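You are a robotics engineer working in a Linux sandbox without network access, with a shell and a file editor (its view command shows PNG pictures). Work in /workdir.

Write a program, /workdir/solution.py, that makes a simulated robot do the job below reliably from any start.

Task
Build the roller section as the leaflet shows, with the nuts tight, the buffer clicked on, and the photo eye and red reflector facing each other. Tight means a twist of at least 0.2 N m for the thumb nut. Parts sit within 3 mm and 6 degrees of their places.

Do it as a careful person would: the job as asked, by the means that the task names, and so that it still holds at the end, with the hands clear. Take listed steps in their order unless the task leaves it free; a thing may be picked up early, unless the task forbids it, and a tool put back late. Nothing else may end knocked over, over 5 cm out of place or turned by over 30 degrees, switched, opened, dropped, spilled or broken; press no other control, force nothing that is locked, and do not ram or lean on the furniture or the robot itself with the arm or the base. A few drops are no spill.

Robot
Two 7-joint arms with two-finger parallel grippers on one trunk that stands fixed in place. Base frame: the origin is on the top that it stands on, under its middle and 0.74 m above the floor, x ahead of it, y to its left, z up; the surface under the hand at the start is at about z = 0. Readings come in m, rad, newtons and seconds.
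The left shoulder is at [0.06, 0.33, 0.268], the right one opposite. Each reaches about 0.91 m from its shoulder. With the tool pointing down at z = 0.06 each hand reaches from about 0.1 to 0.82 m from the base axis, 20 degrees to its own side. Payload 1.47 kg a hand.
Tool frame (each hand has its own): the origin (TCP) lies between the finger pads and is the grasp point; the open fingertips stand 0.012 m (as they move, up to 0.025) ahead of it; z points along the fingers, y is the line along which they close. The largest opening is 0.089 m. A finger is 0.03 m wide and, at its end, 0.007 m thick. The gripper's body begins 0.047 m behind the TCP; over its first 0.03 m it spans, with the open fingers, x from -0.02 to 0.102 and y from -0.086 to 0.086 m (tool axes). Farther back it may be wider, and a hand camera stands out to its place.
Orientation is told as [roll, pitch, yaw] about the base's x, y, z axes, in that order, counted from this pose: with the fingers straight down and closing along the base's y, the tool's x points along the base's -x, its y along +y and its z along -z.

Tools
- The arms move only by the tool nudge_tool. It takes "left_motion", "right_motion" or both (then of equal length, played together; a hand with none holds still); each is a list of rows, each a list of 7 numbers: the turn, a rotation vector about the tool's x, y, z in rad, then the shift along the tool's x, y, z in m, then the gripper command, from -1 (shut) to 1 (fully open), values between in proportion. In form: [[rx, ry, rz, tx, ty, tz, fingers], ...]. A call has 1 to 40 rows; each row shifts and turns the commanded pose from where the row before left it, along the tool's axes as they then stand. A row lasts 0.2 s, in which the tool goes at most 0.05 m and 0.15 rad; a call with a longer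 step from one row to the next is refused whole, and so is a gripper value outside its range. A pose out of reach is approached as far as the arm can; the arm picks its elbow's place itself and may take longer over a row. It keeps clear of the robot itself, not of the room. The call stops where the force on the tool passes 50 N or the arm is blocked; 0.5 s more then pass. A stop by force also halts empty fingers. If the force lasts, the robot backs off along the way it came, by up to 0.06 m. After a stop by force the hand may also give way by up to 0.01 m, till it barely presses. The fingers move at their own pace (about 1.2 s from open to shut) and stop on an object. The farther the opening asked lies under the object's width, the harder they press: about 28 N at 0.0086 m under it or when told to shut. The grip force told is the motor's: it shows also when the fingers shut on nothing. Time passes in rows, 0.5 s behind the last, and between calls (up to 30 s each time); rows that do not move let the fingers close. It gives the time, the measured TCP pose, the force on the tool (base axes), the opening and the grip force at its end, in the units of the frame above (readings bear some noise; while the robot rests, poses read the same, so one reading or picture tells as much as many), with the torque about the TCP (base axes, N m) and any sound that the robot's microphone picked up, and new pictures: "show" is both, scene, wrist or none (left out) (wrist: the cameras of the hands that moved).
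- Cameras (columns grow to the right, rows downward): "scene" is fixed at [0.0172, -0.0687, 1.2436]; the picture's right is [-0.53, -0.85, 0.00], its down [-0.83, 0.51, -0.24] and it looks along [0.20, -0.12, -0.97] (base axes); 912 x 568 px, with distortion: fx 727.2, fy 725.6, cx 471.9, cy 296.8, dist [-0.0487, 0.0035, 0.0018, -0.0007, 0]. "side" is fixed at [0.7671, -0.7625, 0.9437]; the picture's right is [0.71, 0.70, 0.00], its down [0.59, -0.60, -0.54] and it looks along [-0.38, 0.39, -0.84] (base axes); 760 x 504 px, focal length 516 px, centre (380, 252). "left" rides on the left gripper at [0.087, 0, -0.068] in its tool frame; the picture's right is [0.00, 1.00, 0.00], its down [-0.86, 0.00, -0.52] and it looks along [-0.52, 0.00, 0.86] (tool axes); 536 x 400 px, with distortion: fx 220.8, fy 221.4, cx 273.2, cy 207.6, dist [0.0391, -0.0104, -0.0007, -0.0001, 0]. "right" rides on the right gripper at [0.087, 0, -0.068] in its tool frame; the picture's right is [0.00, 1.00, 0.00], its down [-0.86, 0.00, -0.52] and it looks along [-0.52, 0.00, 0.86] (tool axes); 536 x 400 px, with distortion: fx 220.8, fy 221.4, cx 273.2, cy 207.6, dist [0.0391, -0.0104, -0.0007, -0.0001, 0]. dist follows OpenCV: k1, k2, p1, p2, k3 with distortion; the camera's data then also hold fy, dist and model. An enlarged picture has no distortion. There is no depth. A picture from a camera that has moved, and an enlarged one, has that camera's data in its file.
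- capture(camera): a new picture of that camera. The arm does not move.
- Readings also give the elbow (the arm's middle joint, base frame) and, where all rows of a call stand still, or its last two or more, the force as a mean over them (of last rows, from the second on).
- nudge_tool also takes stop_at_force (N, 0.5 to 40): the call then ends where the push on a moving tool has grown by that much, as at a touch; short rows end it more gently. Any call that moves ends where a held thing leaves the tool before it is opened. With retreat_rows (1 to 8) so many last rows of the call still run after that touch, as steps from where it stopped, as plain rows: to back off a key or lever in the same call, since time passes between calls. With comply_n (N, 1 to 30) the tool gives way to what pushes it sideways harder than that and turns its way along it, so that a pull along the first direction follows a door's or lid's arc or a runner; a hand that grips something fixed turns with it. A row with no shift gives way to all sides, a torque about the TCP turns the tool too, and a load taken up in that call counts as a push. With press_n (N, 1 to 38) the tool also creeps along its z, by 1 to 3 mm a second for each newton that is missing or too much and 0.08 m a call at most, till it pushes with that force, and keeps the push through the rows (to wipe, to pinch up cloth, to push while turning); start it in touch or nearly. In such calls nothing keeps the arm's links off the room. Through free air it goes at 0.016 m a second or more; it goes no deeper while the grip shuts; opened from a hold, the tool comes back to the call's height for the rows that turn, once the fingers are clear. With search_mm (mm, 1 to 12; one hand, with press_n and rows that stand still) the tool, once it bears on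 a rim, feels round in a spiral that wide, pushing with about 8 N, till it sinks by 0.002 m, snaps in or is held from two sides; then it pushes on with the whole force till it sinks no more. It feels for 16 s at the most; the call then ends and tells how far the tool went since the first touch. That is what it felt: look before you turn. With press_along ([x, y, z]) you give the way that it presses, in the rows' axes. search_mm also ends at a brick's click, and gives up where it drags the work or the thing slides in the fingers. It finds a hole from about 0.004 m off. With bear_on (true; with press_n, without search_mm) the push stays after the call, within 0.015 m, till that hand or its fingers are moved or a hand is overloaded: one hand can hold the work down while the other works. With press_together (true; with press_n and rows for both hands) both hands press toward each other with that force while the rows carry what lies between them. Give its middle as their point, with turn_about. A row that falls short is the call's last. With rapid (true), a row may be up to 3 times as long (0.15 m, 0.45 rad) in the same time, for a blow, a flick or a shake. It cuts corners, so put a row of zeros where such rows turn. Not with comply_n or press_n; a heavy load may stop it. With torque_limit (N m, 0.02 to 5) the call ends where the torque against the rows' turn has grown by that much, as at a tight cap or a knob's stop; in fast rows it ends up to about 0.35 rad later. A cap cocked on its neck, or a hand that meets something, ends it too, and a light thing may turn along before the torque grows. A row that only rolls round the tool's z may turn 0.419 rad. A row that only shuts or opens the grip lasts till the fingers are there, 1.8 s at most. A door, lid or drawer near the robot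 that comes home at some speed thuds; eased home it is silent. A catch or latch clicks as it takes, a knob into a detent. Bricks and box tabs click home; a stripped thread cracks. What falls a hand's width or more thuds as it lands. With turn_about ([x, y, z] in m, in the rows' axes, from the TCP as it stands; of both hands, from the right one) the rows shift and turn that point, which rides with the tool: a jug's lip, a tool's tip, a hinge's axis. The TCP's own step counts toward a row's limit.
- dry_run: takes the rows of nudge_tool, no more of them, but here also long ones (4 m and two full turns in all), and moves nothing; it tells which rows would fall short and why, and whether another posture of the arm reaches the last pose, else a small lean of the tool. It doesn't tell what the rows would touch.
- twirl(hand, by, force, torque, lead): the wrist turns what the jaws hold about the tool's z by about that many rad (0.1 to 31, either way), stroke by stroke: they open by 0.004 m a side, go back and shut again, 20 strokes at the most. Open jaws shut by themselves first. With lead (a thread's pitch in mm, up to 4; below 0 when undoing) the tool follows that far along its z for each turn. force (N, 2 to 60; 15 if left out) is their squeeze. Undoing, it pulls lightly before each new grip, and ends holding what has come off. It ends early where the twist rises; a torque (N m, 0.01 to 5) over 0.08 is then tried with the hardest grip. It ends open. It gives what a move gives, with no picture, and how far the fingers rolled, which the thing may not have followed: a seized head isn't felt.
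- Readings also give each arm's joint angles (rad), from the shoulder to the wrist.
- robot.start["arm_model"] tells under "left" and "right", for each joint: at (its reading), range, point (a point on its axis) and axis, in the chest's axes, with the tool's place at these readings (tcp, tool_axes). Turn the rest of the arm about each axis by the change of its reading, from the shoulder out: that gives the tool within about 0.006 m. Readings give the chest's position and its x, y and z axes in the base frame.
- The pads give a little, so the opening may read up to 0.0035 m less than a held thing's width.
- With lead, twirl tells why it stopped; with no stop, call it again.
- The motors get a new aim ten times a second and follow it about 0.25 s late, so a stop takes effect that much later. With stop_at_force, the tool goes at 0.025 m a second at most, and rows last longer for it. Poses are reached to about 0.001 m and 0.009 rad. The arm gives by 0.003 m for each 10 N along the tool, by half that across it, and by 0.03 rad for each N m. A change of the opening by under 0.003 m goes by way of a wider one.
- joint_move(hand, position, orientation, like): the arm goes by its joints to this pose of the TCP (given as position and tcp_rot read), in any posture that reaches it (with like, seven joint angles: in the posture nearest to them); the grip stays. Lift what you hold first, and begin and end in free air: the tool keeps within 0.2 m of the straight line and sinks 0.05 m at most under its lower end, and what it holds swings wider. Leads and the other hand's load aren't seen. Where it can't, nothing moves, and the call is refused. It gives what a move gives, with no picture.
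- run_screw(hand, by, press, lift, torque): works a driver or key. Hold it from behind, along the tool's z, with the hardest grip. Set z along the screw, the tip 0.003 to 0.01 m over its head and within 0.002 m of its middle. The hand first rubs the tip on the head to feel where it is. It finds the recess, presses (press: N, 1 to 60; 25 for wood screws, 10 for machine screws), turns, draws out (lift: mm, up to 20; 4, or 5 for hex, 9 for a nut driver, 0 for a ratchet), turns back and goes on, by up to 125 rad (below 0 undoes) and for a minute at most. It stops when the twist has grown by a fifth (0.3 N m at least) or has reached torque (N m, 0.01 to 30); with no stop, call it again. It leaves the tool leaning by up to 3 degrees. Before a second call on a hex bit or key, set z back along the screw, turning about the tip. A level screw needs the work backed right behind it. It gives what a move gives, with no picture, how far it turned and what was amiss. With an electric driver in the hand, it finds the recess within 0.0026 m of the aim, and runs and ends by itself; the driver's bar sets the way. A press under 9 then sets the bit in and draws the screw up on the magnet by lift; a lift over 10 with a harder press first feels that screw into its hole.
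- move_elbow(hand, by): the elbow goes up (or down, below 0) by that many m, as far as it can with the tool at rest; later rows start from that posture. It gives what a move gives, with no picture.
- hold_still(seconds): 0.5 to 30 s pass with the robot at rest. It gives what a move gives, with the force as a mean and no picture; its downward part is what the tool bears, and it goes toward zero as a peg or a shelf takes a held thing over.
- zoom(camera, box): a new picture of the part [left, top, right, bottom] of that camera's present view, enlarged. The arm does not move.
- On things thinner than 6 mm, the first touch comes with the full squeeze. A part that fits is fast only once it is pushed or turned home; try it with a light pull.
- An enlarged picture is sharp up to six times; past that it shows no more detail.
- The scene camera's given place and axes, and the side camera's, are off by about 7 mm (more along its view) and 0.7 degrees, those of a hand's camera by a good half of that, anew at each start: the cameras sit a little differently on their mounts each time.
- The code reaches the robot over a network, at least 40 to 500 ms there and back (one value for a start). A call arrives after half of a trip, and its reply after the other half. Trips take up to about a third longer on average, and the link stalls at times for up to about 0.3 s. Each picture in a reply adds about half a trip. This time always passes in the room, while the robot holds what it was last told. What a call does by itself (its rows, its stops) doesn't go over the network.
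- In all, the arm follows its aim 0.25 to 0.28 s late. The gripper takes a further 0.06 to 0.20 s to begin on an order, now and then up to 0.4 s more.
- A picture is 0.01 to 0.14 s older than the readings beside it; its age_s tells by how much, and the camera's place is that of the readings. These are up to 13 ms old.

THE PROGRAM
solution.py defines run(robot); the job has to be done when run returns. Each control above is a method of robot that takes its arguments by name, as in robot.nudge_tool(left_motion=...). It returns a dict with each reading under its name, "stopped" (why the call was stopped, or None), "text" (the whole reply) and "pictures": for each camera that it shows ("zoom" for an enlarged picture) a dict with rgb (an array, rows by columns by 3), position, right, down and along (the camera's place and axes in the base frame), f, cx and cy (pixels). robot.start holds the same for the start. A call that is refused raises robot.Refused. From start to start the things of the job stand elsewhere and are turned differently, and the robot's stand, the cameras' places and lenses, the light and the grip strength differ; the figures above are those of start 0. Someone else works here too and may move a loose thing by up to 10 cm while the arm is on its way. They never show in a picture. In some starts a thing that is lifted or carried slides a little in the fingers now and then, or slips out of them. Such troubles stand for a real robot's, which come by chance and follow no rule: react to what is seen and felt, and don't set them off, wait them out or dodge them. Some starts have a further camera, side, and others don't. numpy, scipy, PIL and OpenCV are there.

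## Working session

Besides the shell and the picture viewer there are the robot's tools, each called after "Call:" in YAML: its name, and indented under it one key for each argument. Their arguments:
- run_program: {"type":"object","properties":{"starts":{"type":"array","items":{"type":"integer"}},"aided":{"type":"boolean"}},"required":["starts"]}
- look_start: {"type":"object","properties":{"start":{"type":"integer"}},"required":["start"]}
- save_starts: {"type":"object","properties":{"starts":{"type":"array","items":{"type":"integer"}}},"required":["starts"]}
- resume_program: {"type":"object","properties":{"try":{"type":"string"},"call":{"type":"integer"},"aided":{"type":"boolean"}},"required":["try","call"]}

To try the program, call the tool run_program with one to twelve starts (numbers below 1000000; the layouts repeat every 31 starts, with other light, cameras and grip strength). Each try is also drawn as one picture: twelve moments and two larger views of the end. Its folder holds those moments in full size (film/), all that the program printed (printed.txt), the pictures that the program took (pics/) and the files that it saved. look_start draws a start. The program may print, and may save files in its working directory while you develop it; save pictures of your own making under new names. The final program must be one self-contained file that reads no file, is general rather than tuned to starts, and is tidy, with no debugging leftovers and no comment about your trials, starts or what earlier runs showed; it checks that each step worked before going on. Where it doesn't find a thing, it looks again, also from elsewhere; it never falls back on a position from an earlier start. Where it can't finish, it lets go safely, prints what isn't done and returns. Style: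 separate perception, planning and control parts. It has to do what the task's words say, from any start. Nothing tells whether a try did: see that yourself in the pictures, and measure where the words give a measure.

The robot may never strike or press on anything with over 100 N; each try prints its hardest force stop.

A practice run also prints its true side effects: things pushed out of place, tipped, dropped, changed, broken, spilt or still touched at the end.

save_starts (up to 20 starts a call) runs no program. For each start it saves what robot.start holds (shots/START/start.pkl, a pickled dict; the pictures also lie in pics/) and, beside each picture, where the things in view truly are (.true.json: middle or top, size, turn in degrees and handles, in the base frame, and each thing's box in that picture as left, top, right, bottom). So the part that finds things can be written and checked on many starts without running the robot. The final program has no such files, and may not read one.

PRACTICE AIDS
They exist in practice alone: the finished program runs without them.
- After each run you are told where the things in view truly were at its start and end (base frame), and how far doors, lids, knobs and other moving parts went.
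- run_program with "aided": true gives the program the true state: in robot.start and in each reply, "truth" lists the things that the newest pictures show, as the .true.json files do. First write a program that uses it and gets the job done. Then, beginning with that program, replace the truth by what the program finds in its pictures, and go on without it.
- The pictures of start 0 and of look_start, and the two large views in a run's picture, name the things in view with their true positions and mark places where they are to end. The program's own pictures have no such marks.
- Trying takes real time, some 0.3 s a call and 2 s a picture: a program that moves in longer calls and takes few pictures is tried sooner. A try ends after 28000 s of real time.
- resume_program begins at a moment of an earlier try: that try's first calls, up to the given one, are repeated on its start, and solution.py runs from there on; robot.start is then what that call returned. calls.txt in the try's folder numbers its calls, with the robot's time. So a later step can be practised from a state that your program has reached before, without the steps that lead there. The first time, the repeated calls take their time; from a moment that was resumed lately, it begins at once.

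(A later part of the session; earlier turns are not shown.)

```bash
cd /workdir; cat src/50_arm.py src/60_build.py src/dev_tail.py
```

```text
# ======================================================================================================================
# Control: one arm
# ======================================================================================================================

SHUT = -1.0
MOST_ROWS = 40


class Trouble(Exception):
    """Something did not go as planned; the step may be tried again."""


class Link:
    """The robot, its latest readings, and the sounds that it has heard."""

    def __init__(self, robot):
        self.robot, self.reading, self.sounds = robot, robot.start, ""

    def call(self, name, **arguments):
        """Calls a control that gives readings, and returns why it stopped, if it did."""
        self.reading = getattr(self.robot, name)(**arguments)
        self.sounds += str(self.reading.get("heard") or "")
        return self.reading["stopped"]


class Arm:
    def __init__(self, link, hand):
        self.link, self.hand, self.camera = link, hand, Camera()
        self.lens = link.robot.start["pictures"][hand]
        self.aim, self.grip = self.pose, self._grip_for(self.opening)

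    def _read(self, name):
        return self.link.reading[f"{self.hand}_{name}"]

    @property
    def pose(self):
        return pose_of(self._read("position"), Rotation.from_euler("xyz", self._read("tcp_rot")).as_matrix()) @ FINGERS_DOWN

    @property
    def opening(self):
        return self._read("opening")

    @property
    def polar(self):
        """The polar pose, with the roll counted the way the last joint has really turned."""
        polar = to_polar(self.hand, self.pose)
        joint = OUTWARD[self.hand] * self._read("joint angles")[6]
        polar[3] = joint + wrapped(polar[3] - joint)
        return polar

    @property
    def wound_up(self):
        """Whether the first and the third joint have drifted against each other, which uses up their range."""
        angles = self._read("joint angles")
        return abs(angles[0] - angles[2]) > 1.3

    @staticmethod
    def _grip_for(opening):
        return float(np.clip(2 * opening / WIDEST - 1, SHUT, 1.0))

    def _rows(self, poses, longest=ROW_SHIFT, widest=ROW_TURN):
        """Rows through the poses. They start from the measured pose, which takes out the error of the last move."""
        here = between(self.aim, self.pose, 0.5)
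        here[:3, 3] = self.pose[:3, 3]
        rows = []
        for pose in poses:
            distance, angle = gap(here, pose)
            count, start = max(1, int(np.ceil(max(distance / longest, angle / widest) - 0.05))), here
            for k in range(count):
                there = between(start, pose, (k + 1) / count)
                change = inverse(here) @ there
                rows.append([*map(float, rotation_vector(change)), *map(float, change[:3, 3]), self.grip])
                here = there
        return rows

    def _still(self, count):
        return [[0.0] * 6 + [self.grip]] * count

    def _play(self, rows, **options):
        for first in range(0, len(rows), MOST_ROWS):
            stopped = self.link.call("nudge_tool", **{f"{self.hand}_motion": rows[first:first + MOST_ROWS]}, **options)
            if stopped:
                self.aim = self.pose
                return stopped
        return None

    def reaches(self, poses):
        """Asks the robot whether the tool can go through these poses from where it is."""
        rows = self._rows(poses, np.inf, np.inf)
        return f"{self.hand} hand would fall short" not in self.link.robot.dry_run(**{f"{self.hand}_motion": rows})

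    def move(self, *poses):
        """Goes through the poses in free air."""
        for way in (poses, poses[-1:]):
            stopped = self._play(self._rows(way) + self._still(2))
            distance, angle = gap(self.pose, poses[-1])
            arrived = not stopped and distance < 0.008 and angle < 0.06
            self.aim = poses[-1] if arrived else self.pose
            if arrived:
                return
            if stopped or distance > 0.05:
                break
        raise Trouble(f"the {self.hand} arm did not get where it should ({stopped or 'it fell short'})")

    def settle(self, goal, tolerance=0.7 * MM):
        """Corrects the pose until this one is met."""
        for _ in range(4):
            distance, angle = gap(self.pose, goal)
            if np.linalg.norm((self.pose - goal)[:2, 3]) < tolerance and distance < 3 * MM and angle < 0.007:
                break
            self.move(goal)

    def approach(self, goal, force):
        """Goes slowly to this pose, or till it meets this force. Tells how far from the pose it ended."""
        if not self._play(self._rows([goal], 0.01) + self._still(1), stop_at_force=force):
            self.aim = goal
        return gap(self.pose, goal)[0]

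    def lower(self, height, force):
        """Goes straight down to this height, or till it meets this force. Tells how far above the height it ended."""
        self.approach(pose_of((*self.pose[:2, 3], height), between(self.aim, self.pose, 0.5)[:3, :3]), force)
        return self.pose[2, 3] - height

    def unwind(self):
        """Takes the posture that leaves the joints the most range. The hand has to be high over the table."""
        half = -OUTWARD[self.hand] * float(self.polar[1]) / 2
        try:
            self.link.call("joint_move", hand=self.hand, position=list(self._read("position")),
                           orientation=list(self._read("tcp_rot")), like=[half, 0.1, half, 1.55, 0.0, 1.5, 0.0])
        except self.link.robot.Refused:
            return
        self.aim = self.pose

    def press(self, force, rows=2, **options):
        """Pushes straight down with this force."""
        stopped = self._play(self._still(rows), press_n=force, press_along=(-self.pose[2, :3]).tolist(), **options)
        self.aim = self.pose
        return stopped

    def set_opening(self, opening, wait=True):
        """Without wait, the fingers go there during the next move."""
        self.grip = self._grip_for(opening)
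        if wait:
            self._play(self._still(2))

    def twirl(self, torque, lead):
        """Turns what is between the fingers on. Tells how far, and whether it has come to this torque."""
        stopped = self.link.call("twirl", hand=self.hand, by=31, force=15, torque=torque, lead=lead)
        self.aim, self.grip = self.pose, self._grip_for(self.opening)
        return self.link.reading.get("fingers rolled", 0.0), "rose to the torque" in (stopped or "")

    def look(self, thing=None, share=0.56):
        """An enlarged view of this thing, or else of the table under the hand, that takes this share of the picture."""
        size = np.array(self.lens["rgb"].shape[1::-1])
        middle, half = np.array([size[0] / 2, 0.0]), share * size / 2
        if thing:
            local = moved(inverse(self.pose @ self.camera.mount) @ thing.pose, thing.kind.shape.corners)
            pixels = local[:, :2] / np.maximum(local[:, 2:], 0.01) * self.lens["f"] + (self.lens["cx"], self.lens["cy"])
            low, high = np.clip([pixels.min(axis=0) - 25, pixels.max(axis=0) + 25], 0, size)
            half = size / 2 * np.clip(((high - low) / size).max(), 0.3, 0.85)
            middle = np.array([(low[0] + high[0]) / 2, max((low[1] + high[1]) / 2, high[1] - half[1])])
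        middle = np.clip(middle, half, size - half)
        reply = self.link.robot.zoom(camera=self.hand, box=[round(float(edge)) for edge in (*(middle - half), *(middle + half))])
        return View(reply["pictures"]["zoom"], self.camera, self.pose, self.opening)


# ======================================================================================================================
# Control: the job
# ======================================================================================================================

SURVEYS = (((0.5, 55), (0.5, 5), (0.5, -45), (0.27, -65), (0.27, 0), (0.27, 70)),
           ((0.56, 75), (0.56, 30), (0.56, -20), (0.4, -70), (0.36, -30), (0.36, 35), (0.3, 100)))
PARKED = 0.5, 85
ATTEMPTS = 14
NUT_TORQUE, NUT_PITCH, THREAD_LENGTH = 0.35, 1.0, 6 * MM


class Impossible(Exception):
    """The job can't be finished."""


class Builder:
    """Works with one arm at a time. load is the transfer whose part is in the fingers, and inside the access by which
    the hand has gone down among things."""

    def __init__(self, robot):
        self.link = Link(robot)
        self.arms = {hand: Arm(self.link, hand) for hand in HANDS}
        self.arm, self.scene, self.load, self.inside = None, None, None, None
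        self.done = []

    # Getting about

    def use(self, hand):
        """Makes this the working hand, with the other one out of its way."""
        if self.arm is not self.arms[hand]:
            self.arm = self.arms[other(hand)]
            self.swing(*PARKED)
            self.arm = self.arms[hand]
        if self.arm.wound_up:
            self.swing(PARKED[0], np.clip(OUTWARD[hand] * np.degrees(self.arm.polar[1]), -20, PARKED[1]))
            self.arm.unwind()

    def swing(self, reach, bearing, roll=0.0):
        """Goes high over the table to this reach and this bearing (degrees outward) from the shoulder."""
        self.travel(from_polar(self.arm.hand, [reach, OUTWARD[self.arm.hand] * np.radians(bearing), SURVEY_HEIGHT, roll, 0, 0]))

    def way(self, start, end, opening, grasp=None, absent=None):
        room = Room(self.scene.without(absent) if self.scene else [])
        return route(room, self.arm.hand, start, to_polar(self.arm.hand, end), opening, grasp)

    def travel(self, end, opening=None):
        arm = self.arm
        poses = self.way(arm.polar, end, max(arm.opening, opening or 0.0), self.load and self.load.grasp)
        if poses is None:
            raise Trouble(f"there is no clear way for the {arm.hand} arm")
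        if opening:
            arm.set_opening(opening, wait=False)
        arm.move(*poses)

    def enter(self, access, tool, distance):
        """Goes down from the hover to this distance before a pose."""
        self.inside = access
        self.arm.move(access.before(tool, distance))

    def withdraw(self):
        """Goes back up to the hover, the way it came."""
        access, here = self.inside, pose_of(self.arm.pose[:3, 3], self.arm.aim[:3, :3])
        rise = min(NEAR, max(0.0, access.hover[2, 3] - here[2, 3]))
        freed = shift(z=min(rise, 0.01 * bool(self.load))) @ here
        self.arm.move(freed, access.before(freed, rise), pose_of(access.hover[:3, 3], here[:3, :3]))
        self.inside = None

    # Looking

    def view_of(self, position, height=SURVEY_HEIGHT, roll=0.0):
        """A view from as nearly above this position as the working arm gets."""
        polar = to_polar(self.arm.hand, shift(*position[:2], height) @ FINGERS_DOWN)
        polar[0], polar[3] = np.clip(polar[0], 0.27, 0.58 if height > 0.3 else 0.62), roll
        self.travel(from_polar(self.arm.hand, polar))
        return self.arm.look()

    def survey(self, stations):
        """Views of the whole table from both hands."""
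        views = []
        for hand in HANDS if self.arm is not self.arms["right"] else HANDS[::-1]:
            self.use(hand)
            for reach, bearing in stations:
                self.swing(reach, bearing)
                views.append(self.arm.look())
        return views

    def plate_views(self, plate):
        """Views of the plate from opposite sides with each hand."""
        views = []
        for hand in (self.arm.hand, other(self.arm.hand)):
            self.use(hand)
            for roll in (1.5, 0.0, -1.5):
                views.append(self.view_of(plate.pose[:3, 3], 0.29 if roll else 0.2, roll))
        return views

    def get_bearings(self):
        views = self.survey(SURVEYS[0])
        for arm in self.arms.values():
            balance(arm.camera, [view for view in views if view.camera is arm.camera])
        plate = find_plate(views)
        if plate is None:
            views += self.survey(SURVEYS[1])
            plate = find_plate(views)
        if plate is None:
            raise Impossible("the bed plate was not found")
        calibrate([plate], views, loose=True)
        self.scene = Scene(plate, views)
        views += self.plate_views(plate)
        calibrate([plate], views, loose=True)
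        self.scene.take_stock(views)
        calibrate([plate] + [thing for thing in self.scene.loose if thing.score > 0.6 and thing.kind in (RAIL, BAR, STOP)], views)
        if any(self.scene.lacking(kind) for kind in PARTS):
            self.scene.add_parts(self.survey(SURVEYS[1]), PARTS, fallen=True)

    def look_round(self):
        """Checks the loose things under the hand, and looks for any that have gone. Tells whether none has."""
        view = self.arm.look()
        gone = self.scene.refresh(view)
        for thing in gone:
            print(f"a {thing.kind.name} is no longer where it was")
            self.seek(thing.kind, thing.pose[:3, 3], [view])
        return not gone

    def seek(self, kind, position, views=()):
        """Looks for a lacking part round a position, from one side after another. Tells whether it was found."""
        views, lacking = list(views), self.scene.lacking(kind)
        for roll in (0.0, 1.6, -1.6):
            views.append(self.view_of(position, roll=roll))
            self.scene.add_parts(views, [kind], self.scene.table.around(position, 0.2 + kind.shape.radius), fallen=True)
            if self.scene.lacking(kind) < max(lacking, 1):
                return True
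        return False

    def require(self, kind):
        """Makes sure that a loose part of this kind is known, if need be by new surveys."""
        for stations in (*SURVEYS, None):
            if any(thing.kind is kind for thing in self.scene.loose):
                return
            if stations:
                self.scene.add_parts(self.survey(stations), PARTS, fallen=True)
        raise Impossible(f"no {kind.name} was found")

    def watch_plate(self):
        """Brings the plate's pose up to date from the hover, or from higher up if that fails."""
        scene, before, hover = self.scene, self.scene.plate.pose, self.arm.aim
        if not scene.refresh_plate([self.arm.look(share=0.7)], self.held()):
            for roll in (0.0, 1.5, -1.5):
                if scene.refresh_plate([self.view_of(before[:3, 3], roll=roll)], self.held(), far=True):
                    break
            else:
                raise Trouble("the bed plate was not recognised")
            self.travel(hover)
        if gap(before, scene.plate.pose)[0] > 0.015 or gap(before, scene.plate.pose)[1] > 0.08:
            raise Trouble("the bed plate has moved")

    def held(self):
        return [Thing(self.load.grasp.kind, self.arm.pose @ inverse(self.load.grasp.hold))] if self.load else []

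    def holding(self):
        return self.arm.opening > self.load.grasp.width - 6 * MM

    def check_load(self):
        """Makes sure that the part is still held, and notes if it has slid or turned between the pads."""
        arm, grasp, (guess,) = self.arm, self.load.grasp, self.held()
        if not self.holding():
            raise Trouble(f"the {grasp.kind.name} has left the fingers")
        found = find_in_hand(grasp.kind, guess.pose, arm.look(guess))
        change = inverse(arm.pose) @ found.pose @ grasp.hold
        slide = (moved(change, inverse(grasp.hold)[:3, 3]) - inverse(grasp.hold)[:3, 3]) * (1, 0, 1)
        pitch = rotation_vector(change)[1]
        print("  in hand", grasp.kind.name, round(found.score, 2), np.round(slide / MM, 1), round(np.degrees(pitch), 1))
        turned = abs(pitch) > (0.07 if grasp.kind in ROLLERS else 3 * MM / grasp.kind.shape.radius)
        if found.score > 0.3 and (turned or np.linalg.norm(slide) > 2.5 * MM):
            part = inverse(grasp.hold)
            grasp.hold = inverse(pose_of(part[:3, 3] + slide, (turn(y=pitch * turned) @ part)[:3, :3]))

    # Handling parts

    def choose(self, step):
        """The best transfer that the robot confirms to be in reach."""
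        for transfer in itertools.islice(Planner(self.scene, step, self.arm.hand).transfers(), 40):
            self.use(transfer.pick.hand)
            pick, put = transfer.pick, transfer.put
            going = self.way(self.arm.polar, pick.hover, pick.opening)
            carrying = self.way(to_polar(pick.hand, pick.hover), put.hover, transfer.grasp.width, transfer.grasp, transfer.thing)
            if going and carrying and self.arm.reaches([*thinned(going), pick.tool, pick.hover, *thinned(carrying), put.tool]):
                return transfer
        raise Trouble(f"no way was found to bring the {step.kind.name} to its place")

    def close_in(self, transfer):
        """Brings the open hand near the part, looking on the way. Tells False if things have been moved."""
        thing, pick, planned = transfer.thing, transfer.pick, transfer.thing.pose
        for last in (False, True):
            self.travel(pick.hover, pick.opening)
            if not self.look_round():
                return False
            distance, angle = gap(planned, thing.pose)
            if distance > 4 * MM or (angle > 0.1 and thing.kind is not NUT):
                return False
            if thing.kind is NUT:
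                thing.pose = pose_of(thing.pose[:3, 3], planned[:3, :3])
            self.enter(pick, thing.pose @ transfer.grasp.hold, NEAR)
            if last or self.scene.confirm(thing, self.arm.look(thing)):
                return True
            self.withdraw()

    def pick(self, transfer):
        arm, thing, grasp, pick = self.arm, transfer.thing, transfer.grasp, transfer.pick
        tool = thing.pose @ grasp.hold
        short = arm.approach(pick.before(tool, NEARER), 6)
        if short < 5 * MM:
            arm.settle(pick.before(tool, NEARER), np.clip((pick.opening - grasp.width) / 6, 0.6 * MM, 1.2 * MM))
            short = arm.approach(tool, 6)
        if thing.kind in ROLLERS and 3 * MM < short < 0.022:
            short = arm.approach(tool, 16)
        if short > 4 * MM:
            raise Trouble(f"the fingers met something above the {thing.kind.name}")
        arm.set_opening(0.0)
        if not -5 * MM < arm.opening - grasp.width < 2.5 * MM:
            arm.set_opening(max(pick.opening, arm.opening + 6 * MM))
            raise Trouble(f"the fingers did not close on the {thing.kind.name}")
        error = inverse(tool) @ arm.pose
        grasp.hold = grasp.hold @ shift(error[0, 3], 0.0, error[2, 3]) @ turn(y=rotation_vector(error)[1])
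        self.scene.loose.remove(thing)
        self.load = transfer
        self.withdraw()

    def let_go(self):
        self.arm.set_opening(self.inside.opening)
        self.load = None
        self.withdraw()

    def set_down(self, transfer):
        """Lays the held part on the table."""
        arm, kind = self.arm, transfer.grasp.kind
        self.travel(transfer.put.hover)
        self.check_load()
        tool = transfer.target @ transfer.grasp.hold
        self.enter(transfer.put, tool, NEAR)
        if arm.approach(transfer.put.before(tool, -3 * MM), 4) > 0.015:
            raise Trouble(f"the {kind.name} met something on its way down")
        self.scene.loose.append(Thing(kind, standing(kind, transfer.target)))
        self.let_go()
        self.look_round()

    def build_in(self, step, transfer):
        """Brings the held part into its place and lets go of it."""
        place = inverse(self.scene.plate.pose) @ transfer.target
        self.travel(transfer.put.hover)
        for _ in range(3):
            self.check_load()
            self.watch_plate()
            goal = self.scene.plate.pose @ place @ transfer.grasp.hold
            self.enter(transfer.put, goal, step.entry + 6 * MM)
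            self.arm.settle(transfer.put.before(goal, step.entry + 6 * MM))
            if self.seat(step.kind, goal[2, 3]):
                self.scene.built.append(step)
                self.let_go()
                return
            self.withdraw()
        raise Trouble(f"the {step.kind.name} does not go into its place")

    def seat(self, kind, height):
        """Lowers the held part, feeling for the way in where it catches. Tells whether the tool got down to this height;
        a nut only goes as far as the start of the thread."""
        arm = self.arm
        wanted = height + (THREAD_LENGTH + 1.2 * MM if kind is NUT else 2 * MM)
        self.link.sounds = ""
        for _ in range(3):
            arm.lower(height - 2 * MM, 8)
            if kind is BUFFER and "snap" not in self.link.sounds and self.holding():
                arm.press(28, rows=8)
            if arm.pose[2, 3] > wanted and self.holding():
                arm.press(8, search_mm=3 if kind is NUT else 4)
            if not self.holding():
                raise Trouble(f"the {kind.name} has left the fingers")
            if arm.pose[2, 3] < wanted + 2.5 * MM * (kind is NUT) and (kind is not BUFFER or "snap" in self.link.sounds):
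                return True
        return False

    def tighten(self, step, transfer):
        """Runs a nut down its stud till it is tight."""
        arm = self.arm
        self.travel(transfer.put.hover, transfer.put.opening)
        self.watch_plate()
        stud = self.scene.plate.pose @ step.place
        goal = pose_of(stud[:3, 3] + (tip_reach(transfer.grasp.width) - NUT.depth + THREAD_LENGTH) * UP, transfer.put.tool[:3, :3])
        self.enter(transfer.put, goal, 0.016)
        arm.settle(transfer.put.before(goal, 0.016))
        if arm.approach(goal, 6) > 3 * MM:
            raise Trouble("the fingers met something above the thumb nut")
        turned = 0.0
        while turned < 2 * np.pi * (THREAD_LENGTH / MM + 2) / NUT_PITCH:
            angle, tight = arm.twirl(NUT_TORQUE, NUT_PITCH)
            turned += max(angle, np.pi)
            print("  twirl", angle, tight, self.link.reading["stopped"], round((arm.pose[2, 3] - goal[2, 3]) / MM, 1))
            if tight:
                self.withdraw()
                return
        raise Trouble("the thumb nut did not get tight")

    def verify(self, step):
        """Looks whether a part that felt seated is at its place. One that turns up elsewhere counts as loose again."""
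        scene = self.scene
        place = scene.plate.pose @ step.place
        views = [self.arm.look(Thing(step.kind, place))]
        for roll in (1.2, -1.2, None):
            found = scene.find_built(step, views[-1:])
            print("  verify", round(found.score, 2), np.round((inverse(scene.plate.pose) @ (found.pose - place))[:3, 3] / MM, 1), round(np.degrees(wrapped(yaw_of(found.pose) - yaw_of(place))), 1))
            if found.score > 0.4 and np.linalg.norm((found.pose - place)[:2, 3]) < 6 * MM:
                return
            if roll:
                views.append(self.view_of(place[:3, 3], 0.24, roll))
        scene.built.remove(step)
        if self.seek(step.kind, place[:3, 3], views):
            raise Trouble(f"the {step.kind.name} is not in its place")
        scene.built.append(step)

    def recover(self, step):
        """Gets the hand up and empty after trouble."""
        if self.inside:
            if not self.load:
                self.arm.set_opening(max(self.inside.opening, self.arm.opening))
            self.withdraw()
        if self.load and not self.holding():
            kind, self.load = self.load.grasp.kind, None
            self.seek(kind, self.arm.pose[:3, 3])
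        if self.load:
            load = self.load
            for transfer in itertools.islice(Planner(self.scene, step, self.arm.hand).set_downs(load.thing, load.grasp, load.pick), 10):
                if self.way(self.arm.polar, transfer.put.hover, self.arm.opening, load.grasp):
                    return self.set_down(transfer)
            raise Impossible(f"there is no room to lay the {load.grasp.kind.name} down")

    def carry_out(self, step):
        transfer = None
        for _ in range(ATTEMPTS):
            try:
                self.recover(step)
                if step not in self.scene.built:
                    self.require(step.kind)
                    transfer = self.choose(step)
                    if not self.close_in(transfer):
                        continue
                    self.pick(transfer)
                    if not transfer.final:
                        self.set_down(transfer)
                        continue
                    self.build_in(step, transfer)
                self.verify(step)
                if step.kind is NUT:
                    self.tighten(step, transfer)
                return
            except Trouble as trouble:
                print(f"{step.name}: {trouble}")
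        raise Impossible(f"{step.name} could not be built in")

    def build(self):
        self.get_bearings()
        for step in STEPS:
            self.carry_out(step)
            self.done.append(step)
            print(f"{step.name}: done")

    def finish(self):
        """Lays down whatever is still held and takes the hand clear."""
        try:
            if self.inside or self.load:
                self.recover(STEPS[len(self.done)])
            self.swing(*PARKED)
        except (Impossible, Trouble) as reason:
            print("The hand could not be put away:", reason)


def thinned(poses):
    return poses[::-max(3, len(poses) // 12 + 1)][::-1]


def run(robot):
    builder = Builder(robot)
    try:
        builder.build()
    except (Impossible, Trouble, robot.Refused) as reason:
        print(f"Giving up: {reason}. Not done:", ", ".join(step.name for step in STEPS[len(builder.done):]))
    builder.finish()


# ---- development recorder
import pickle, time, traceback
DEV = dict(MODE)


class Recorder:
    def __init__(self, robot):
        self._robot, self.start, self.Refused = robot, robot.start, robot.Refused
        self.log = [("start", {}, self._slim(robot.start))]
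        self.t = 0.0

    @staticmethod
    def _slim(reply):
        return {k: ({c: {a: b for a, b in p.items() if a != "rgb"} for c, p in v.items()} if k == "pictures" else v) for k, v in reply.items()}

    def __getattr__(self, name):
        def call(**kw):
            reply = getattr(self._robot, name)(**kw)
            self.log.append((name, kw, self._slim(reply)))
            self.t = reply.get("t", self.t)
            if len(self.log) % 25 == 0:
                self.save()
            return reply
        return call

    def save(self):
        pickle.dump(self.log, open("log.pkl", "wb"))


_run, _print = run, print


def run(robot):
    global print, STEPS
    rec = Recorder(robot)
    notes = open("notes.txt", "w", buffering=1)

    def print(*a):
        text = " ".join(map(str, a))
        notes.write(f"[{len(rec.log) - 1} t={rec.t:.0f} cpu={time.process_time():.0f}] {text}\n")
        if not text.startswith(" ") and not text.endswith(": done"):
            _print(f"[{len(rec.log) - 1}]", text[:200])
    if "steps" in DEV:
        STEPS = [STEPS[i] for i in DEV["steps"]]
    if DEV.get("quick"):
        Builder.tighten = lambda self, step, transfer: None
    init = Builder.__init__

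    def keep(self, r):
        init(self, r); rec.builder = self
    Builder.__init__ = keep
    bearings = Builder.get_bearings

    def noted(self):
        bearings(self)
        pickle.dump(([(t.kind.name, t.pose, t.score) for t in self.scene.things], self.scene.table.low, self.scene.table.high,
                     {h: (a.camera.mount, a.camera.skew, a.camera.table_colour) for h, a in self.arms.items()}), open("scene.pkl", "wb"))
        print("stock lacking:", [k.name for k in (*PARTS, RACK) if self.scene.lacking(k) > 0], "weak:", [(t.kind.name, round(t.score, 2)) for t in self.scene.things if t.score < 0.5])
    Builder.get_bearings = noted
    try:
        _run(rec)
    except Exception:
        _print(traceback.format_exc()[-900:])
    print("end; done", len(rec.builder.done), "t", round(rec.t), "cpu", round(time.process_time()))
    rec.save()
```

```bash
cd /workdir; sed -n 225,241p src/30_camera.py; sed -n 1,12p src/32_find.py; cat dev_load.py; cat dev_edit.py; cat tr; cat dev_plan.py; cat dev_truth.py; ls runs; ls runs/016_start5 | head -30
```

```text
    values, pose, lines = np.zeros(6), guess, []
    for index, reach in enumerate(reaches):
        if index % 2 == 0:
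            lines = outlines(shape, pose, views, blockers)
        for line in lines:
            line.match(pose, reach * MM)
        for _ in range(2):
            matrix, vector = np.eye(6), -values / freedom
            for line in lines:
                misses, weights, slopes, _ = line.equations(pose)
                slopes = line.pose_slopes(pose, slopes, axes) * freedom
                matrix, vector = matrix + slopes.T @ (slopes * weights[:, None]), vector - slopes.T @ (weights * misses)
            values = values + np.linalg.solve(matrix, vector) * freedom
            pose = nudged(guess, values, axes)
    return pose, lines


def snap(shape, guess, views, blockers, distance, angle, keep=1, axes=np.eye(3)):
    """The poses in which edges best run along the outline, from a grid of shifts along the first two of the axes
    and turns about the third."""
    step = max(1.2 * MM, distance / 7)
    steps = np.arange(-np.ceil(distance / step), np.ceil(distance / step) + 1) * step
    shifts = np.array(list(itertools.product(steps, steps))) @ axes[:, :2].T
    arm = np.linalg.norm(shape.corners @ guess[:3, :3].T @ axes[:, :2], axis=1).max()
    angles = np.linspace(-angle, angle, 2 * int(np.ceil(angle * arm / (2 * step))) + 1)
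    poses, totals, lines, drawn_at = [], [], [], np.inf
    for yaw in angles:
        pose = nudged(guess, np.array([0, 0, 0, 0, 0, yaw]), axes)
        if abs(yaw - drawn_at) > 0.3:
import glob,pickle,time,sys
for f in sorted(glob.glob('/workdir/src/[0-9]*.py')): exec(compile(open(f).read(),f,'exec'))
exec(open('/workdir/dev_gt.py').read())
from dev_util import sheet
import dev_truth
np.set_printoptions(precision=2,suppress=True,linewidth=200)
def tool_of(r,h): return pose_of(r[h+'_position'],Rotation.from_euler('xyz',r[h+'_tcp_rot']).as_matrix())@FINGERS_DOWN
def load_views(run):
    cams={h:Camera() for h in HANDS}; V=[]
    for h,r,p,t in pickle.load(open(f'/workdir/runs/{run}/log.pkl','rb')):
        V.append(View(p,cams[h],tool_of(r,h),r[h+'_opening'])); V[-1].hand=h; V[-1].tag=t
    return cams,V
def drawn(v,things,k=1):
    im=cv2.resize(v.rgb,None,fx=k,fy=k,interpolation=cv2.INTER_CUBIC)
    for t in things:
        o=Outline(v,t.kind.shape,t.pose,[b for b in things if b is not t],most=600)
        if len(o.points):
            for p in o.project(t.pose)[0]: cv2.circle(im,tuple(np.round((p+0.5)*k-0.5).astype(int)),1 if k>1 else 0,(255,0,255),-1)
    return im

def symmetries(k): return [f@s for f in ([np.eye(4),FLIP] if k.flips else [np.eye(4)]) for s in spins(k.spin)]
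def err(t,G):
    c=[(gap(t.pose@s,g)[0]+0.01*gap(t.pose@s,g)[1],gap(t.pose@s,g)) for k,g in G if k is t.kind for s in symmetries(t.kind)]
    return '' if not c else '%.1f/%.0f'%(min(c)[1][0]*1000,np.degrees(min(c)[1][1]))
from PIL import Image
import os,json
def load_log(run):
    run=glob.glob(f'/workdir/runs/{run}')[0]
    log=pickle.load(open(run+'/log.pkl','rb')); pics=sorted(glob.glob(run+'/pics/*_zoom.png'),key=lambda f:int(os.path.basename(f).split('_')[0])); k=0
    for e in log:
        if e[0]=='zoom': e[2]['pictures']['zoom']['file']=pics[k]; k+=1
    return log
def picture(e):
    p=dict(e[2]['pictures']['zoom']); p['rgb']=np.array(Image.open(p['file']).convert('RGB')); return p
def views_of(run,first=0,last=10**9,calibrated=False):
    log=load_log(run); cams={h:Camera() for h in HANDS}; V=[]
    if calibrated:
        for h,c in load_scene(run)[1].items(): cams[h]=c
    for i,e in enumerate(log):
        if 'left_position' in e[2]: r=e[2]
        if e[0]=='zoom' and first<=i<=last:
            h=e[1]['camera']; v=View(picture(e),cams[h],tool_of(r,h),r[h+'_opening']); v.hand=h; v.n=i; v.truth=e[2].get('truth'); V.append(v)
    return cams,V
KINDS={k.name:k for k in (*PARTS,RACK,PLATE,LEAFLET)}
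def load_scene(run):
    T,lo,hi,C=pickle.load(open(glob.glob(f'/workdir/runs/{run}')[0]+'/scene.pkl','rb'))
    T=[Thing(KINDS[n],p,s) for n,p,s in T]
    sc=Scene.__new__(Scene); sc.plate=T[0]; sc.built=[]; sc.table=Map(lo,hi); sc.leaflet=next((t for t in T if t.kind is LEAFLET),None)
    sc.loose=[t for t in T if t.kind not in(PLATE,LEAFLET)]
    return sc,{h:Camera(*c) for h,c in C.items()}
class Diverged(BaseException): pass
class Replay:
    """Plays a log back to the program."""
    class Refused(Exception): pass
    def __init__(s,run,until=10**9):
        s.log=load_log(run); s.i=0; s.until=until; s.start=dict(s.log[0][2])
        for p in s.start['pictures'].values(): p['rgb']=np.zeros((400,536,3),np.uint8)
    def __getattr__(s,name):
        def call(**kw):
            s.i+=1
            if s.i>=min(len(s.log),s.until) or s.log[s.i][0]!=name: raise Diverged(s.i,name)
            e=s.log[s.i]
            return dict(e[2],pictures={'zoom':picture(e)}) if name=='zoom' else e[2]
        return call
def sub(path,a,b,n=1):
    s=open(path).read(); assert a in s,(path,a); open(path,'w').write(s.replace(a,b) if n==0 else s.replace(a,b,n))
def cut(path,start,end,new):
    s=open(path).read(); a=s.index(start); b=len(s) if end is None else s.index(end,a); open(path,'w').write(s[:a]+new+s[b:])
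#!/bin/sh
cd /workdir; python3 dev_trace.py "$@"
exec(open('dev_load.py').read())
def simulate(run,verbose=False):
    sc,_=load_scene(run); hand='right'; out=[]; t0=time.time()
    polar={h:np.array([0.5,OUTWARD[h]*np.radians(85),SURVEY_HEIGHT,0,0,0]) for h in HANDS}
    for step in STEPS:
        s=''
        if not any(t.kind is step.kind for t in sc.loose): out.append(f'{step.name.split()[1][:4]}:MISSING'); sc.built.append(step); continue
        for _ in range(5):
            t1=time.time(); ok=False
            for k,tr in enumerate(itertools.islice(Planner(sc,step,hand).transfers(),40)):
                h=tr.pick.hand
                going=route(Room(sc.things),h,polar[h],to_polar(h,tr.pick.hover),tr.pick.opening)
                carrying=going and route(Room(sc.without(tr.thing)),h,to_polar(h,tr.pick.hover),to_polar(h,tr.put.hover),tr.grasp.width,tr.grasp)
                if carrying: ok=True; break
            if not ok: s+='NONE'; sc.built.append(step); break
            hand=h; polar[h]=to_polar(h,tr.put.hover); sc.loose.remove(tr.thing)
            lean=np.degrees(np.arccos(min(1,-tr.pick.tool[2,2])))
            s+=f'{h[0]}{tr.cost:.1f}'+(f'#{k}' if k else '')+(f'/{lean:.0f}deg' if lean>1 else '')
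            if verbose: print(step.name,h,'cost %.1f+%.1f+%.1f'%(tr.grasp.cost,tr.pick.cost,tr.put.cost),'at',tr.thing.pose[:2,3],'open',round(tr.pick.opening*1e3),round(tr.put.opening*1e3),'to',tr.target[:2,3],tr.final,'rows',len(going),len(carrying),'%.1fs'%(time.time()-t1))
            if tr.final: sc.built.append(step); break
            s+='>'; sc.loose.append(Thing(tr.thing.kind,standing(tr.thing.kind,tr.target)))
        out.append(f'{step.kind.name.split()[-1][:3]}:{s}')
    print(run,' '.join(out),'%.0fs'%(time.time()-t0))
if __name__=='__main__':
    for run in sys.argv[1:]: simulate(run,len(sys.argv)==2)
import json,sys,glob
def things(n):
    out={}
    for f in glob.glob(f'shots/{n}/pics/*.true.json'):
        d=json.load(open(f))
        for t in d['things']:
            out[(t['name'],tuple(t['centre']))]=t
    return list(out.values())
if __name__=='__main__':
    for n in sys.argv[1:]:
        print('start',n)
        for t in sorted(things(n),key=lambda t:t['name']):
            print('  ',t['name'],t['centre'],t['size'],t['yaw'],t['tilt'],{k:v for k,v in t.items() if k not in('name','centre','size','yaw','tilt','box','foot_top_z')})
003_start5
004_start5
005_start5
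006_start5
007_start5
008_start5
009_start5
010_start5
011_start5
012_start5
013_start0
013_start1
013_start12
013_start2
013_start3
013_start4
013_start6
013_start7
014_start5
014_start8
014_start9
015_start1
015_start2
015_start5
015_start9
016_start10
016_start11
016_start2
016_start5
016_start7
016_start9
calls.txt
film
film.png
log.pkl
notes.txt
pics
printed.txt
scene.pkl
solution.py
```

```bash
cd /workdir; cat runs/016_start9/notes.txt | cut -c1-150; cat runs/016_start9/printed.txt | tail -30 | cut -c1-400; cat dev_trace.py
```

```text
[41 t=106 cpu=49] stock lacking: [] weak: []
[46 t=144 cpu=53]   near side rail 0.89 [np.float64(0.76)] [-0.3  0.4]
[52 t=158 cpu=53]   in hand side rail 0.55 [ 0.6 -0.  -0.9] 2.8
[53 t=158 cpu=54]   plate 0.8 [0.1 0.1]
[61 t=175 cpu=54]   verify 0.91 [-0.3  0.9  1.3] 0.1
[61 t=175 cpu=54] side rail 1: done
[67 t=192 cpu=56]   near side rail 0.86 [np.float64(0.79)] [0.3 0.1]
[73 t=205 cpu=57]   in hand side rail 0.67 [-1.  -0.   0.5] 0.1
[74 t=205 cpu=57]   plate 0.7 [0.5 1. ]
[79 t=217 cpu=57]   verify 0.88 [ 1.5 -0.3  0. ] 0.2
[79 t=217 cpu=57] side rail 2: done
[85 t=239 cpu=65]   near steel roller 0.87 [np.float64(1.0)] [0.  0.1]
[91 t=252 cpu=65]   in hand steel roller 1.18 [ 0.3 -0.  -1. ] -0.2
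[92 t=252 cpu=66]   plate 0.59 [-0.2 -1.2]
[98 t=263 cpu=66]   verify 0.98 [-0.2 -0.3  1.1] -0.1
[98 t=263 cpu=66] steel roller in slot 1: done
[103 t=278 cpu=74]   near steel roller 0.96 [np.float64(1.0)] [ 0.3 -0.1]
[110 t=292 cpu=75]   in hand steel roller 1.11 [ 0.3 -0.  -0.9] -0.2
[111 t=292 cpu=75]   plate 0.61 [0.5 0.4]
[117 t=304 cpu=76]   verify 0.88 [-1.4  0.4  0.4] 0.1
[117 t=304 cpu=76] steel roller in slot 2: done
[123 t=320 cpu=78]   near guide bar 1.01 [np.float64(0.82)] [0.3 0. ]
[129 t=334 cpu=79]   in hand guide bar 0.94 [-3.  -0.   0.7] 0.2
[130 t=334 cpu=80]   plate 0.69 [-1.3  1.2]
[136 t=352 cpu=80]   verify 0.98 [ 2.3  0.6 -2.9] 0.0
[136 t=352 cpu=80] guide bar 1: done
[142 t=375 cpu=86]   near thumb nut 1.03 [np.float64(1.0)] [-0.5  0.9]
[148 t=387 cpu=87]   in hand thumb nut 1.07 [-2.5  0.   0.2] -0.7
[149 t=387 cpu=88]   plate 0.64 [1.4 0.4]
[156 t=408 cpu=88]   verify 1.08 [ 0.4 -2.8  4.2] -0.3
[158 t=410 cpu=89]   plate 0.62 [-0.7 -0.5]
[161 t=479 cpu=90]   twirl 19.024 False None -2.9
[162 t=541 cpu=90]   twirl 15.533 False None -4.9
[163 t=576 cpu=90]   twirl 3.857 True the twist at the wrist rose to the torque asked for -6.4
[164 t=578 cpu=90] thumb nut 1: done
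[169 t=586 cpu=92]   near end stop 1.0 [np.float64(1.0)] [-0.1  0.2]
[175 t=601 cpu=93]   in hand end stop 1.0 [-0.3 -0.  -0.2] -0.3
[176 t=601 cpu=93]   plate 0.59 [-0.7 -0.6]
[182 t=612 cpu=93]   verify 1.07 [-0.5 -0.7 -0.3] 0.1
[182 t=612 cpu=93] end stop: done
[187 t=623 cpu=95]   near buffer 0.86 [np.float64(1.0)] [-0.1  0.3]
[195 t=641 cpu=95]   in hand buffer 0.64 [ 0.2 -0.  -1.3] 1.8
[196 t=641 cpu=97]   plate 0.63 [-0.   0.3]
[202 t=653 cpu=97]   verify 0.95 [0.1 0.2 2.3] -0.1
[202 t=653 cpu=97] buffer: done
[208 t=671 cpu=99]   near post sleeve 0.79 [np.float64(1.0)] [0.6 0.1]
[214 t=683 cpu=99]   in hand post sleeve 0.77 [-1.2 -0.   0.9] 0.8
[215 t=683 cpu=101]   plate 0.56 [-0.3  0. ]
[221 t=698 cpu=102]   verify 0.8 [0.3 1.4 1.5] 0.1
[221 t=698 cpu=102] post sleeve 1: done
[230 t=719 cpu=106]   near post sleeve 0.97 [np.float64(1.0)] [ 0.1 -0.1]
[236 t=731 cpu=107]   in hand post sleeve 0.24 [-0.6 -0.   0.5] 0.9
[248 t=754 cpu=108]   near post sleeve 1.0 [np.float64(1.0)] [ 0.7 -0.1]
[254 t=766 cpu=109]   in hand post sleeve 0.58 [-0.8 -0.   1.1] 0.6
[255 t=766 cpu=110]   plate 0.62 [0.  0.6]
[264 t=784 cpu=111]   verify 1.01 [0.4 1.1 1.7] -0.1
[264 t=784 cpu=111] post sleeve 2: done
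[269 t=792 cpu=112]   near photo eye 0.86 [np.float64(1.0)] [-0.2  0. ]
[275 t=804 cpu=113]   in hand photo eye 0.81 [-1.8 -0.   1.5] -1.2
[276 t=804 cpu=114]   plate 0.63 [-0.1 -0.2]
[281 t=815 cpu=114]   verify 0.85 [ 0.5 -1.2 -1.1] 0.3
[281 t=815 cpu=114] photo eye: done
[290 t=836 cpu=120]   near reflector 0.97 [np.float64(1.0)] [0.2 0.1]
[296 t=849 cpu=120]   in hand reflector 0.28 [-1.3 -0.   0.7] -0.2
[306 t=867 cpu=122]   near reflector 0.96 [np.float64(1.0)] [ 0.3 -0.2]
[312 t=882 cpu=123]   in hand reflector 0.96 [-1.1 -0.   0.6] -0.6
[313 t=882 cpu=124]   plate 0.58 [ 0.2 -0.9]
[319 t=894 cpu=125]   verify 0.98 [0.6 0.5 0.3] 0.7
[319 t=894 cpu=125] reflector: done
[320 t=902 cpu=125] end; done 12 t 902 cpu 125
[41] stock lacking: [] weak: []
[320] end; done 12 t 902 cpu 125
import sys,pickle,glob,numpy as np
run=glob.glob('/workdir/runs/'+sys.argv[1])[0]; a,b=int(sys.argv[2]),int(sys.argv[3])
log=pickle.load(open(run+'/log.pkl','rb'))
notes={}
for l in open(run+'/notes.txt'):
    if l.startswith('['): notes.setdefault(int(l[1:].split()[0]),[]).append(l.split('] ',1)[1].strip())
f=lambda v,k=1,d=1:'['+' '.join(f'{x*k:.{d}f}' for x in v)+']'
for i in range(a,min(b+1,len(log))):
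    n,kw,r=log[i]; h=kw.get('hand') or kw.get('camera') or ('left' if 'left_motion' in kw else 'right')
    o={k:v for k,v in kw.items() if k not in('left_motion','right_motion','hand','camera','press_along','box')}
    s=f'{i} {n[:5]} {h[0]}'
    if h+'_motion' in kw:
        m=np.array(kw[h+'_motion']); s+=f' {len(m)}r d{f(m[:,3:6].sum(0),1000)} g{(m[-1,6]+1)*44.45:.0f}'
    s+=' '+' '.join(f'{k}={v}' for k,v in o.items())
    if h+'_position' in r:
        s+=f" -> t{r['t']:.0f} {f(r[h+'_position'],1000)} {f(r[h+'_tcp_rot'],1,3)} F{f(r[h+'_ft_force'])} T{f(r[h+'_torque'],1,2)} o{r[h+'_opening']*1000:.1f}"
        if len(sys.argv)>4: s+=' q'+f(r[h+'_joint angles'],1,2)
    if r.get('stopped'): s+=' STOP '+r['stopped'][:130]
    if r.get('sound'): s+=' SOUND '+str(r['sound'])
    if n=='dry_run': s+=' '+r['text'][:100].replace('\n',' ')
    print(s)
    for l in notes.get(i,[]): print('    #',l)
```

```bash
cd /workdir; for s in 5 2 7 10 11; do echo == $s; grep -v "^\[[0-9]* t=[0-9]* cpu=[0-9]*\]   \(near\|plate\|verify\|in hand\)" runs/016_start$s/notes.txt | cut -c1-170 | uniq -f3 | head -50; done
```

```text
== 5
[43 t=101 cpu=55] stock lacking: [] weak: []
[64 t=175 cpu=60] side rail 1: done
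[85 t=219 cpu=63] side rail 2: done
[94 t=242 cpu=69] a steel roller is no longer where it was
[106 t=270 cpu=81] steel roller in slot 1: the left arm did not get where it should (stopped in row 7 (left hand): the held thing left the tool; the commanded pose is now
[130 t=310 cpu=89] steel roller in slot 1: done
[155 t=363 cpu=97] steel roller in slot 2: done
[174 t=399 cpu=102] guide bar 1: done
[199 t=511 cpu=113]   twirl 18.675 False None -2.5
[200 t=573 cpu=113]   twirl 15.708 False None -4.7
[201 t=608 cpu=113]   twirl 3.857 True the twist at the wrist rose to the torque asked for -5.3
[202 t=610 cpu=113] thumb nut 1: done
[213 t=638 cpu=118] end stop: the end stop has left the fingers
[214 t=639 cpu=118] end stop: the left arm did not get where it should (stopped in row 1 (left hand): the held thing left the tool; the commanded pose is now the measured
[262 t=727 cpu=129] end stop: done
[283 t=763 cpu=132] buffer: done
[304 t=799 cpu=136] post sleeve 1: done
[323 t=831 cpu=140] post sleeve 2: done
[335 t=868 cpu=146] photo eye: the right arm did not get where it should (stopped in row 21 (right hand): the held thing left the tool; the commanded pose is now the meas
[351 t=900 cpu=157] photo eye: the fingers met something above the photo eye
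[365 t=925 cpu=164] a photo eye is no longer where it was
[395 t=1006 cpu=204] photo eye: the right arm did not get where it should (stopped in row 12 (right hand): the held thing left the tool; the commanded pose is now the mea
[415 t=1050 cpu=222] photo eye: done
[450 t=1124 cpu=232] reflector: done
[451 t=1132 cpu=233] end; done 12 t 1132 cpu 233
== 2
[41 t=93 cpu=47] stock lacking: [] weak: []
[60 t=154 cpu=52] side rail 1: done
[87 t=222 cpu=71] side rail 2: the side rail is not in its place
[87 t=222 cpu=147] side rail 2: no way was found to bring the side rail to its place
[87 t=222 cpu=1053] Giving up: side rail 2 could not be built in. Not done: side rail 2, steel roller in slot 1, steel roller in slot 2, guide bar 1, thumb nut 1, end sto
[88 t=257 cpu=1053] end; done 1 t 257 cpu 1053
== 7
[39 t=88 cpu=49] stock lacking: [] weak: []
[60 t=158 cpu=56] side rail 1: done
[70 t=176 cpu=59] side rail 2: the left arm did not get where it should (stopped in row 7 (left hand): the held thing left the tool; the commanded pose is now the measure
[94 t=227 cpu=69] side rail 2: done
[113 t=265 cpu=76] steel roller in slot 1: done
[136 t=302 cpu=83] steel roller in slot 2: done
[146 t=320 cpu=86] guide bar 1: the left arm did not get where it should (stopped in row 8 (left hand): the held thing left the tool; the commanded pose is now the measur
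[170 t=362 cpu=93] guide bar 1: done
[196 t=409 cpu=101] thumb nut 1: the thumb nut is not in its place
[253 t=585 cpu=120]   twirl 18.5 False None -3.2
[254 t=646 cpu=120]   twirl 15.708 False None -5.3
[255 t=680 cpu=120]   twirl 3.875 True the twist at the wrist rose to the torque asked for -6.1
[256 t=682 cpu=120] thumb nut 1: done
[274 t=711 cpu=123] end stop: done
[294 t=743 cpu=137] buffer: the right arm did not get where it should (it fell short)
[320 t=769 cpu=137] Giving up: buffer could not be built in. Not done: buffer, post sleeve 1, post sleeve 2, photo eye, reflector
[322 t=771 cpu=137] The hand could not be put away: the right arm did not get where it should (it fell short)
[322 t=771 cpu=137] end; done 7 t 771 cpu 137
== 10
[43 t=101 cpu=48] stock lacking: [] weak: []
[65 t=181 cpu=51] side rail 1: done
[84 t=215 cpu=54] side rail 2: done
[105 t=260 cpu=64] steel roller in slot 1: done
[114 t=283 cpu=71] steel roller in slot 2: the left arm did not get where it should (stopped in row 7 (left hand): the held thing left the tool; the commanded pose is now
[137 t=335 cpu=81] steel roller in slot 2: done
[164 t=408 cpu=85] guide bar 1: done
[201 t=538 cpu=115]   twirl 3.246 False the force on the tool passed its limit at 50 N (the readings are from after the stop); the commanded pose is now the measured one 
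[202 t=541 cpu=115]   twirl 0.0 False the jaws are shut, and hold nothing 0.1
[216 t=572 cpu=116] thumb nut 1: the thumb nut did not get tight
[234 t=634 cpu=139] thumb nut 1: the fingers met something above the thumb nut
[252 t=690 cpu=160]   twirl 0.0 False the jaws are shut, and hold nothing 0.8
[267 t=723 cpu=160] thumb nut 1: the thumb nut did not get tight
[285 t=778 cpu=179]   twirl 0.0 False the jaws are shut, and hold nothing 0.7
[300 t=811 cpu=179] thumb nut 1: the thumb nut did not get tight
[322 t=871 cpu=199]   twirl 0.0 False the jaws are shut, and hold nothing 0.5
[337 t=904 cpu=199] thumb nut 1: the thumb nut did not get tight
[357 t=964 cpu=220]   twirl 0.0 False the jaws are shut, and hold nothing 0.0
[372 t=997 cpu=220] thumb nut 1: the thumb nut did not get tight
[393 t=1059 cpu=243]   twirl 0.0 False the jaws are shut, and hold nothing 1.2
[408 t=1092 cpu=243] thumb nut 1: the thumb nut did not get tight
[427 t=1152 cpu=266]   twirl 0.0 False the jaws are shut, and hold nothing 0.1
[442 t=1185 cpu=266] thumb nut 1: the thumb nut did not get tight
[463 t=1248 cpu=289]   twirl 0.0 False the jaws are shut, and hold nothing 0.1
[478 t=1281 cpu=290] thumb nut 1: the thumb nut did not get tight
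[500 t=1342 cpu=310]   twirl 0.0 False the jaws are shut, and hold nothing 1.6
[515 t=1375 cpu=310] thumb nut 1: the thumb nut did not get tight
[535 t=1434 cpu=331]   twirl 0.0 False the jaws are shut, and hold nothing -0.2
[550 t=1467 cpu=331] thumb nut 1: the thumb nut did not get tight
[570 t=1528 cpu=353]   twirl 0.0 False the jaws are shut, and hold nothing 0.0
[585 t=1561 cpu=353] thumb nut 1: the thumb nut did not get tight
[604 t=1618 cpu=374]   twirl 0.0 False the jaws are shut, and hold nothing 0.0
[619 t=1652 cpu=375] thumb nut 1: the thumb nut did not get tight
[638 t=1709 cpu=395]   twirl 0.0 False the jaws are shut, and hold nothing 0.1
[653 t=1742 cpu=396] thumb nut 1: the thumb nut did not get tight
[653 t=1742 cpu=396] Giving up: thumb nut 1 could not be built in. Not done: thumb nut 1, end stop, buffer, post sleeve 1, post sleeve 2, photo eye, reflector
[656 t=1753 cpu=396] end; done 5 t 1753 cpu 396
== 11
[39 t=87 cpu=51] stock lacking: [] weak: []
[59 t=157 cpu=55] side rail 1: done
[78 t=193 cpu=59] side rail 2: done
[100 t=232 cpu=66] steel roller in slot 1: done
[122 t=276 cpu=74] steel roller in slot 2: done
[145 t=328 cpu=78] guide bar 1: done
[171 t=391 cpu=94] thumb nut 1: the thumb nut is not in its place
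[207 t=493 cpu=123]   twirl 0.0 False the jaws are shut, and hold nothing 0.0
[222 t=525 cpu=124] thumb nut 1: the thumb nut did not get tight
[241 t=582 cpu=146]   twirl 0.0 False the jaws are shut, and hold nothing 0.0
[256 t=614 cpu=147] thumb nut 1: the thumb nut did not get tight
[274 t=672 cpu=171]   twirl 0.0 False the jaws are shut, and hold nothing 0.2
[289 t=704 cpu=171] thumb nut 1: the thumb nut did not get tight
[308 t=760 cpu=192]   twirl 0.0 False the grip shut on nothing -0.1
[309 t=838 cpu=192]   twirl 8.971 False None -3.0
[310 t=904 cpu=192]   twirl 9.634 False None -3.3
[311 t=974 cpu=192]   twirl 11.624 False None -2.8
[312 t=1031 cpu=192]   twirl 6.37 False the force on the tool passed its limit at 50 N (the readings are from after the stop); the commanded pose is now the measured one 
[313 t=1033 cpu=192]   twirl 0.0 False the jaws are shut, and hold nothing -0.1
[316 t=1039 cpu=192] thumb nut 1: the thumb nut did not get tight
[335 t=1100 cpu=218]   twirl 0.0 False the jaws are shut, and hold nothing 0.7
[350 t=1132 cpu=218] thumb nut 1: the thumb nut did not get tight
[369 t=1200 cpu=242]   twirl 0.035 False it turns too hard, or the strokes slip, at about 0.02 N m 0.0
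[370 t=1203 cpu=242]   twirl 0.0 False the jaws are shut, and hold nothing 0.0
[384 t=1232 cpu=242] thumb nut 1: the thumb nut did not get tight
[402 t=1291 cpu=267]   twirl 0.0 False the jaws are shut, and hold nothing 1.1
[417 t=1323 cpu=267] thumb nut 1: the thumb nut did not get tight
[437 t=1380 cpu=288]   twirl 0.0 False the jaws are shut, and hold nothing 1.2
[439 t=1384 cpu=288]   twirl 0.0 False the jaws are shut, and hold nothing 1.1
[441 t=1388 cpu=288]   twirl 0.0 False the jaws are shut, and hold nothing 1.2
[442 t=1390 cpu=288]   twirl 0.0 False the jaws are shut, and hold nothing 1.1
[443 t=1392 cpu=288]   twirl 0.0 False the jaws are shut, and hold nothing 1.2
[444 t=1394 cpu=288]   twirl 0.0 False the jaws are shut, and hold nothing 1.1
[447 t=1401 cpu=288]   twirl 0.0 False the jaws are shut, and hold nothing 1.2
[448 t=1403 cpu=288]   twirl 0.0 False the jaws are shut, and hold nothing 1.1
[449 t=1405 cpu=289]   twirl 0.0 False the jaws are shut, and hold nothing 1.2
[451 t=1409 cpu=289]   twirl 0.0 False the jaws are shut, and hold nothing 1.1
[452 t=1412 cpu=289]   twirl 0.0 False the jaws are shut, and hold nothing 1.2
[452 t=1412 cpu=289] thumb nut 1: the thumb nut did not get tight
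[472 t=1471 cpu=312]   twirl 0.0 False the grip shut on nothing 0.1
[473 t=1473 cpu=312]   twirl 0.0 False the jaws are shut, and hold nothing 0.1
[487 t=1503 cpu=312] thumb nut 1: the thumb nut did not get tight
[509 t=1562 cpu=333]   twirl 0.0 False the jaws are shut, and hold nothing 0.8
[524 t=1594 cpu=333] thumb nut 1: the thumb nut did not get tight
[543 t=1649 cpu=354]   twirl 0.0 False the jaws are shut, and hold nothing 0.3
[558 t=1681 cpu=354] thumb nut 1: the thumb nut did not get tight
[576 t=1735 cpu=374]   twirl 0.0 False the grip shut on nothing 0.0
[577 t=1766 cpu=374]   twirl 3.822 False it turns too hard, or the strokes slip, at about 0.09 N m -3.5
[578 t=1813 cpu=374]   twirl 5.568 False it turns too hard, or the strokes slip, at about 0.09 N m -3.4
[579 t=1859 cpu=374]   twirl 5.568 False it turns too hard, or the strokes slip, at about 0.09 N m -3.1
```

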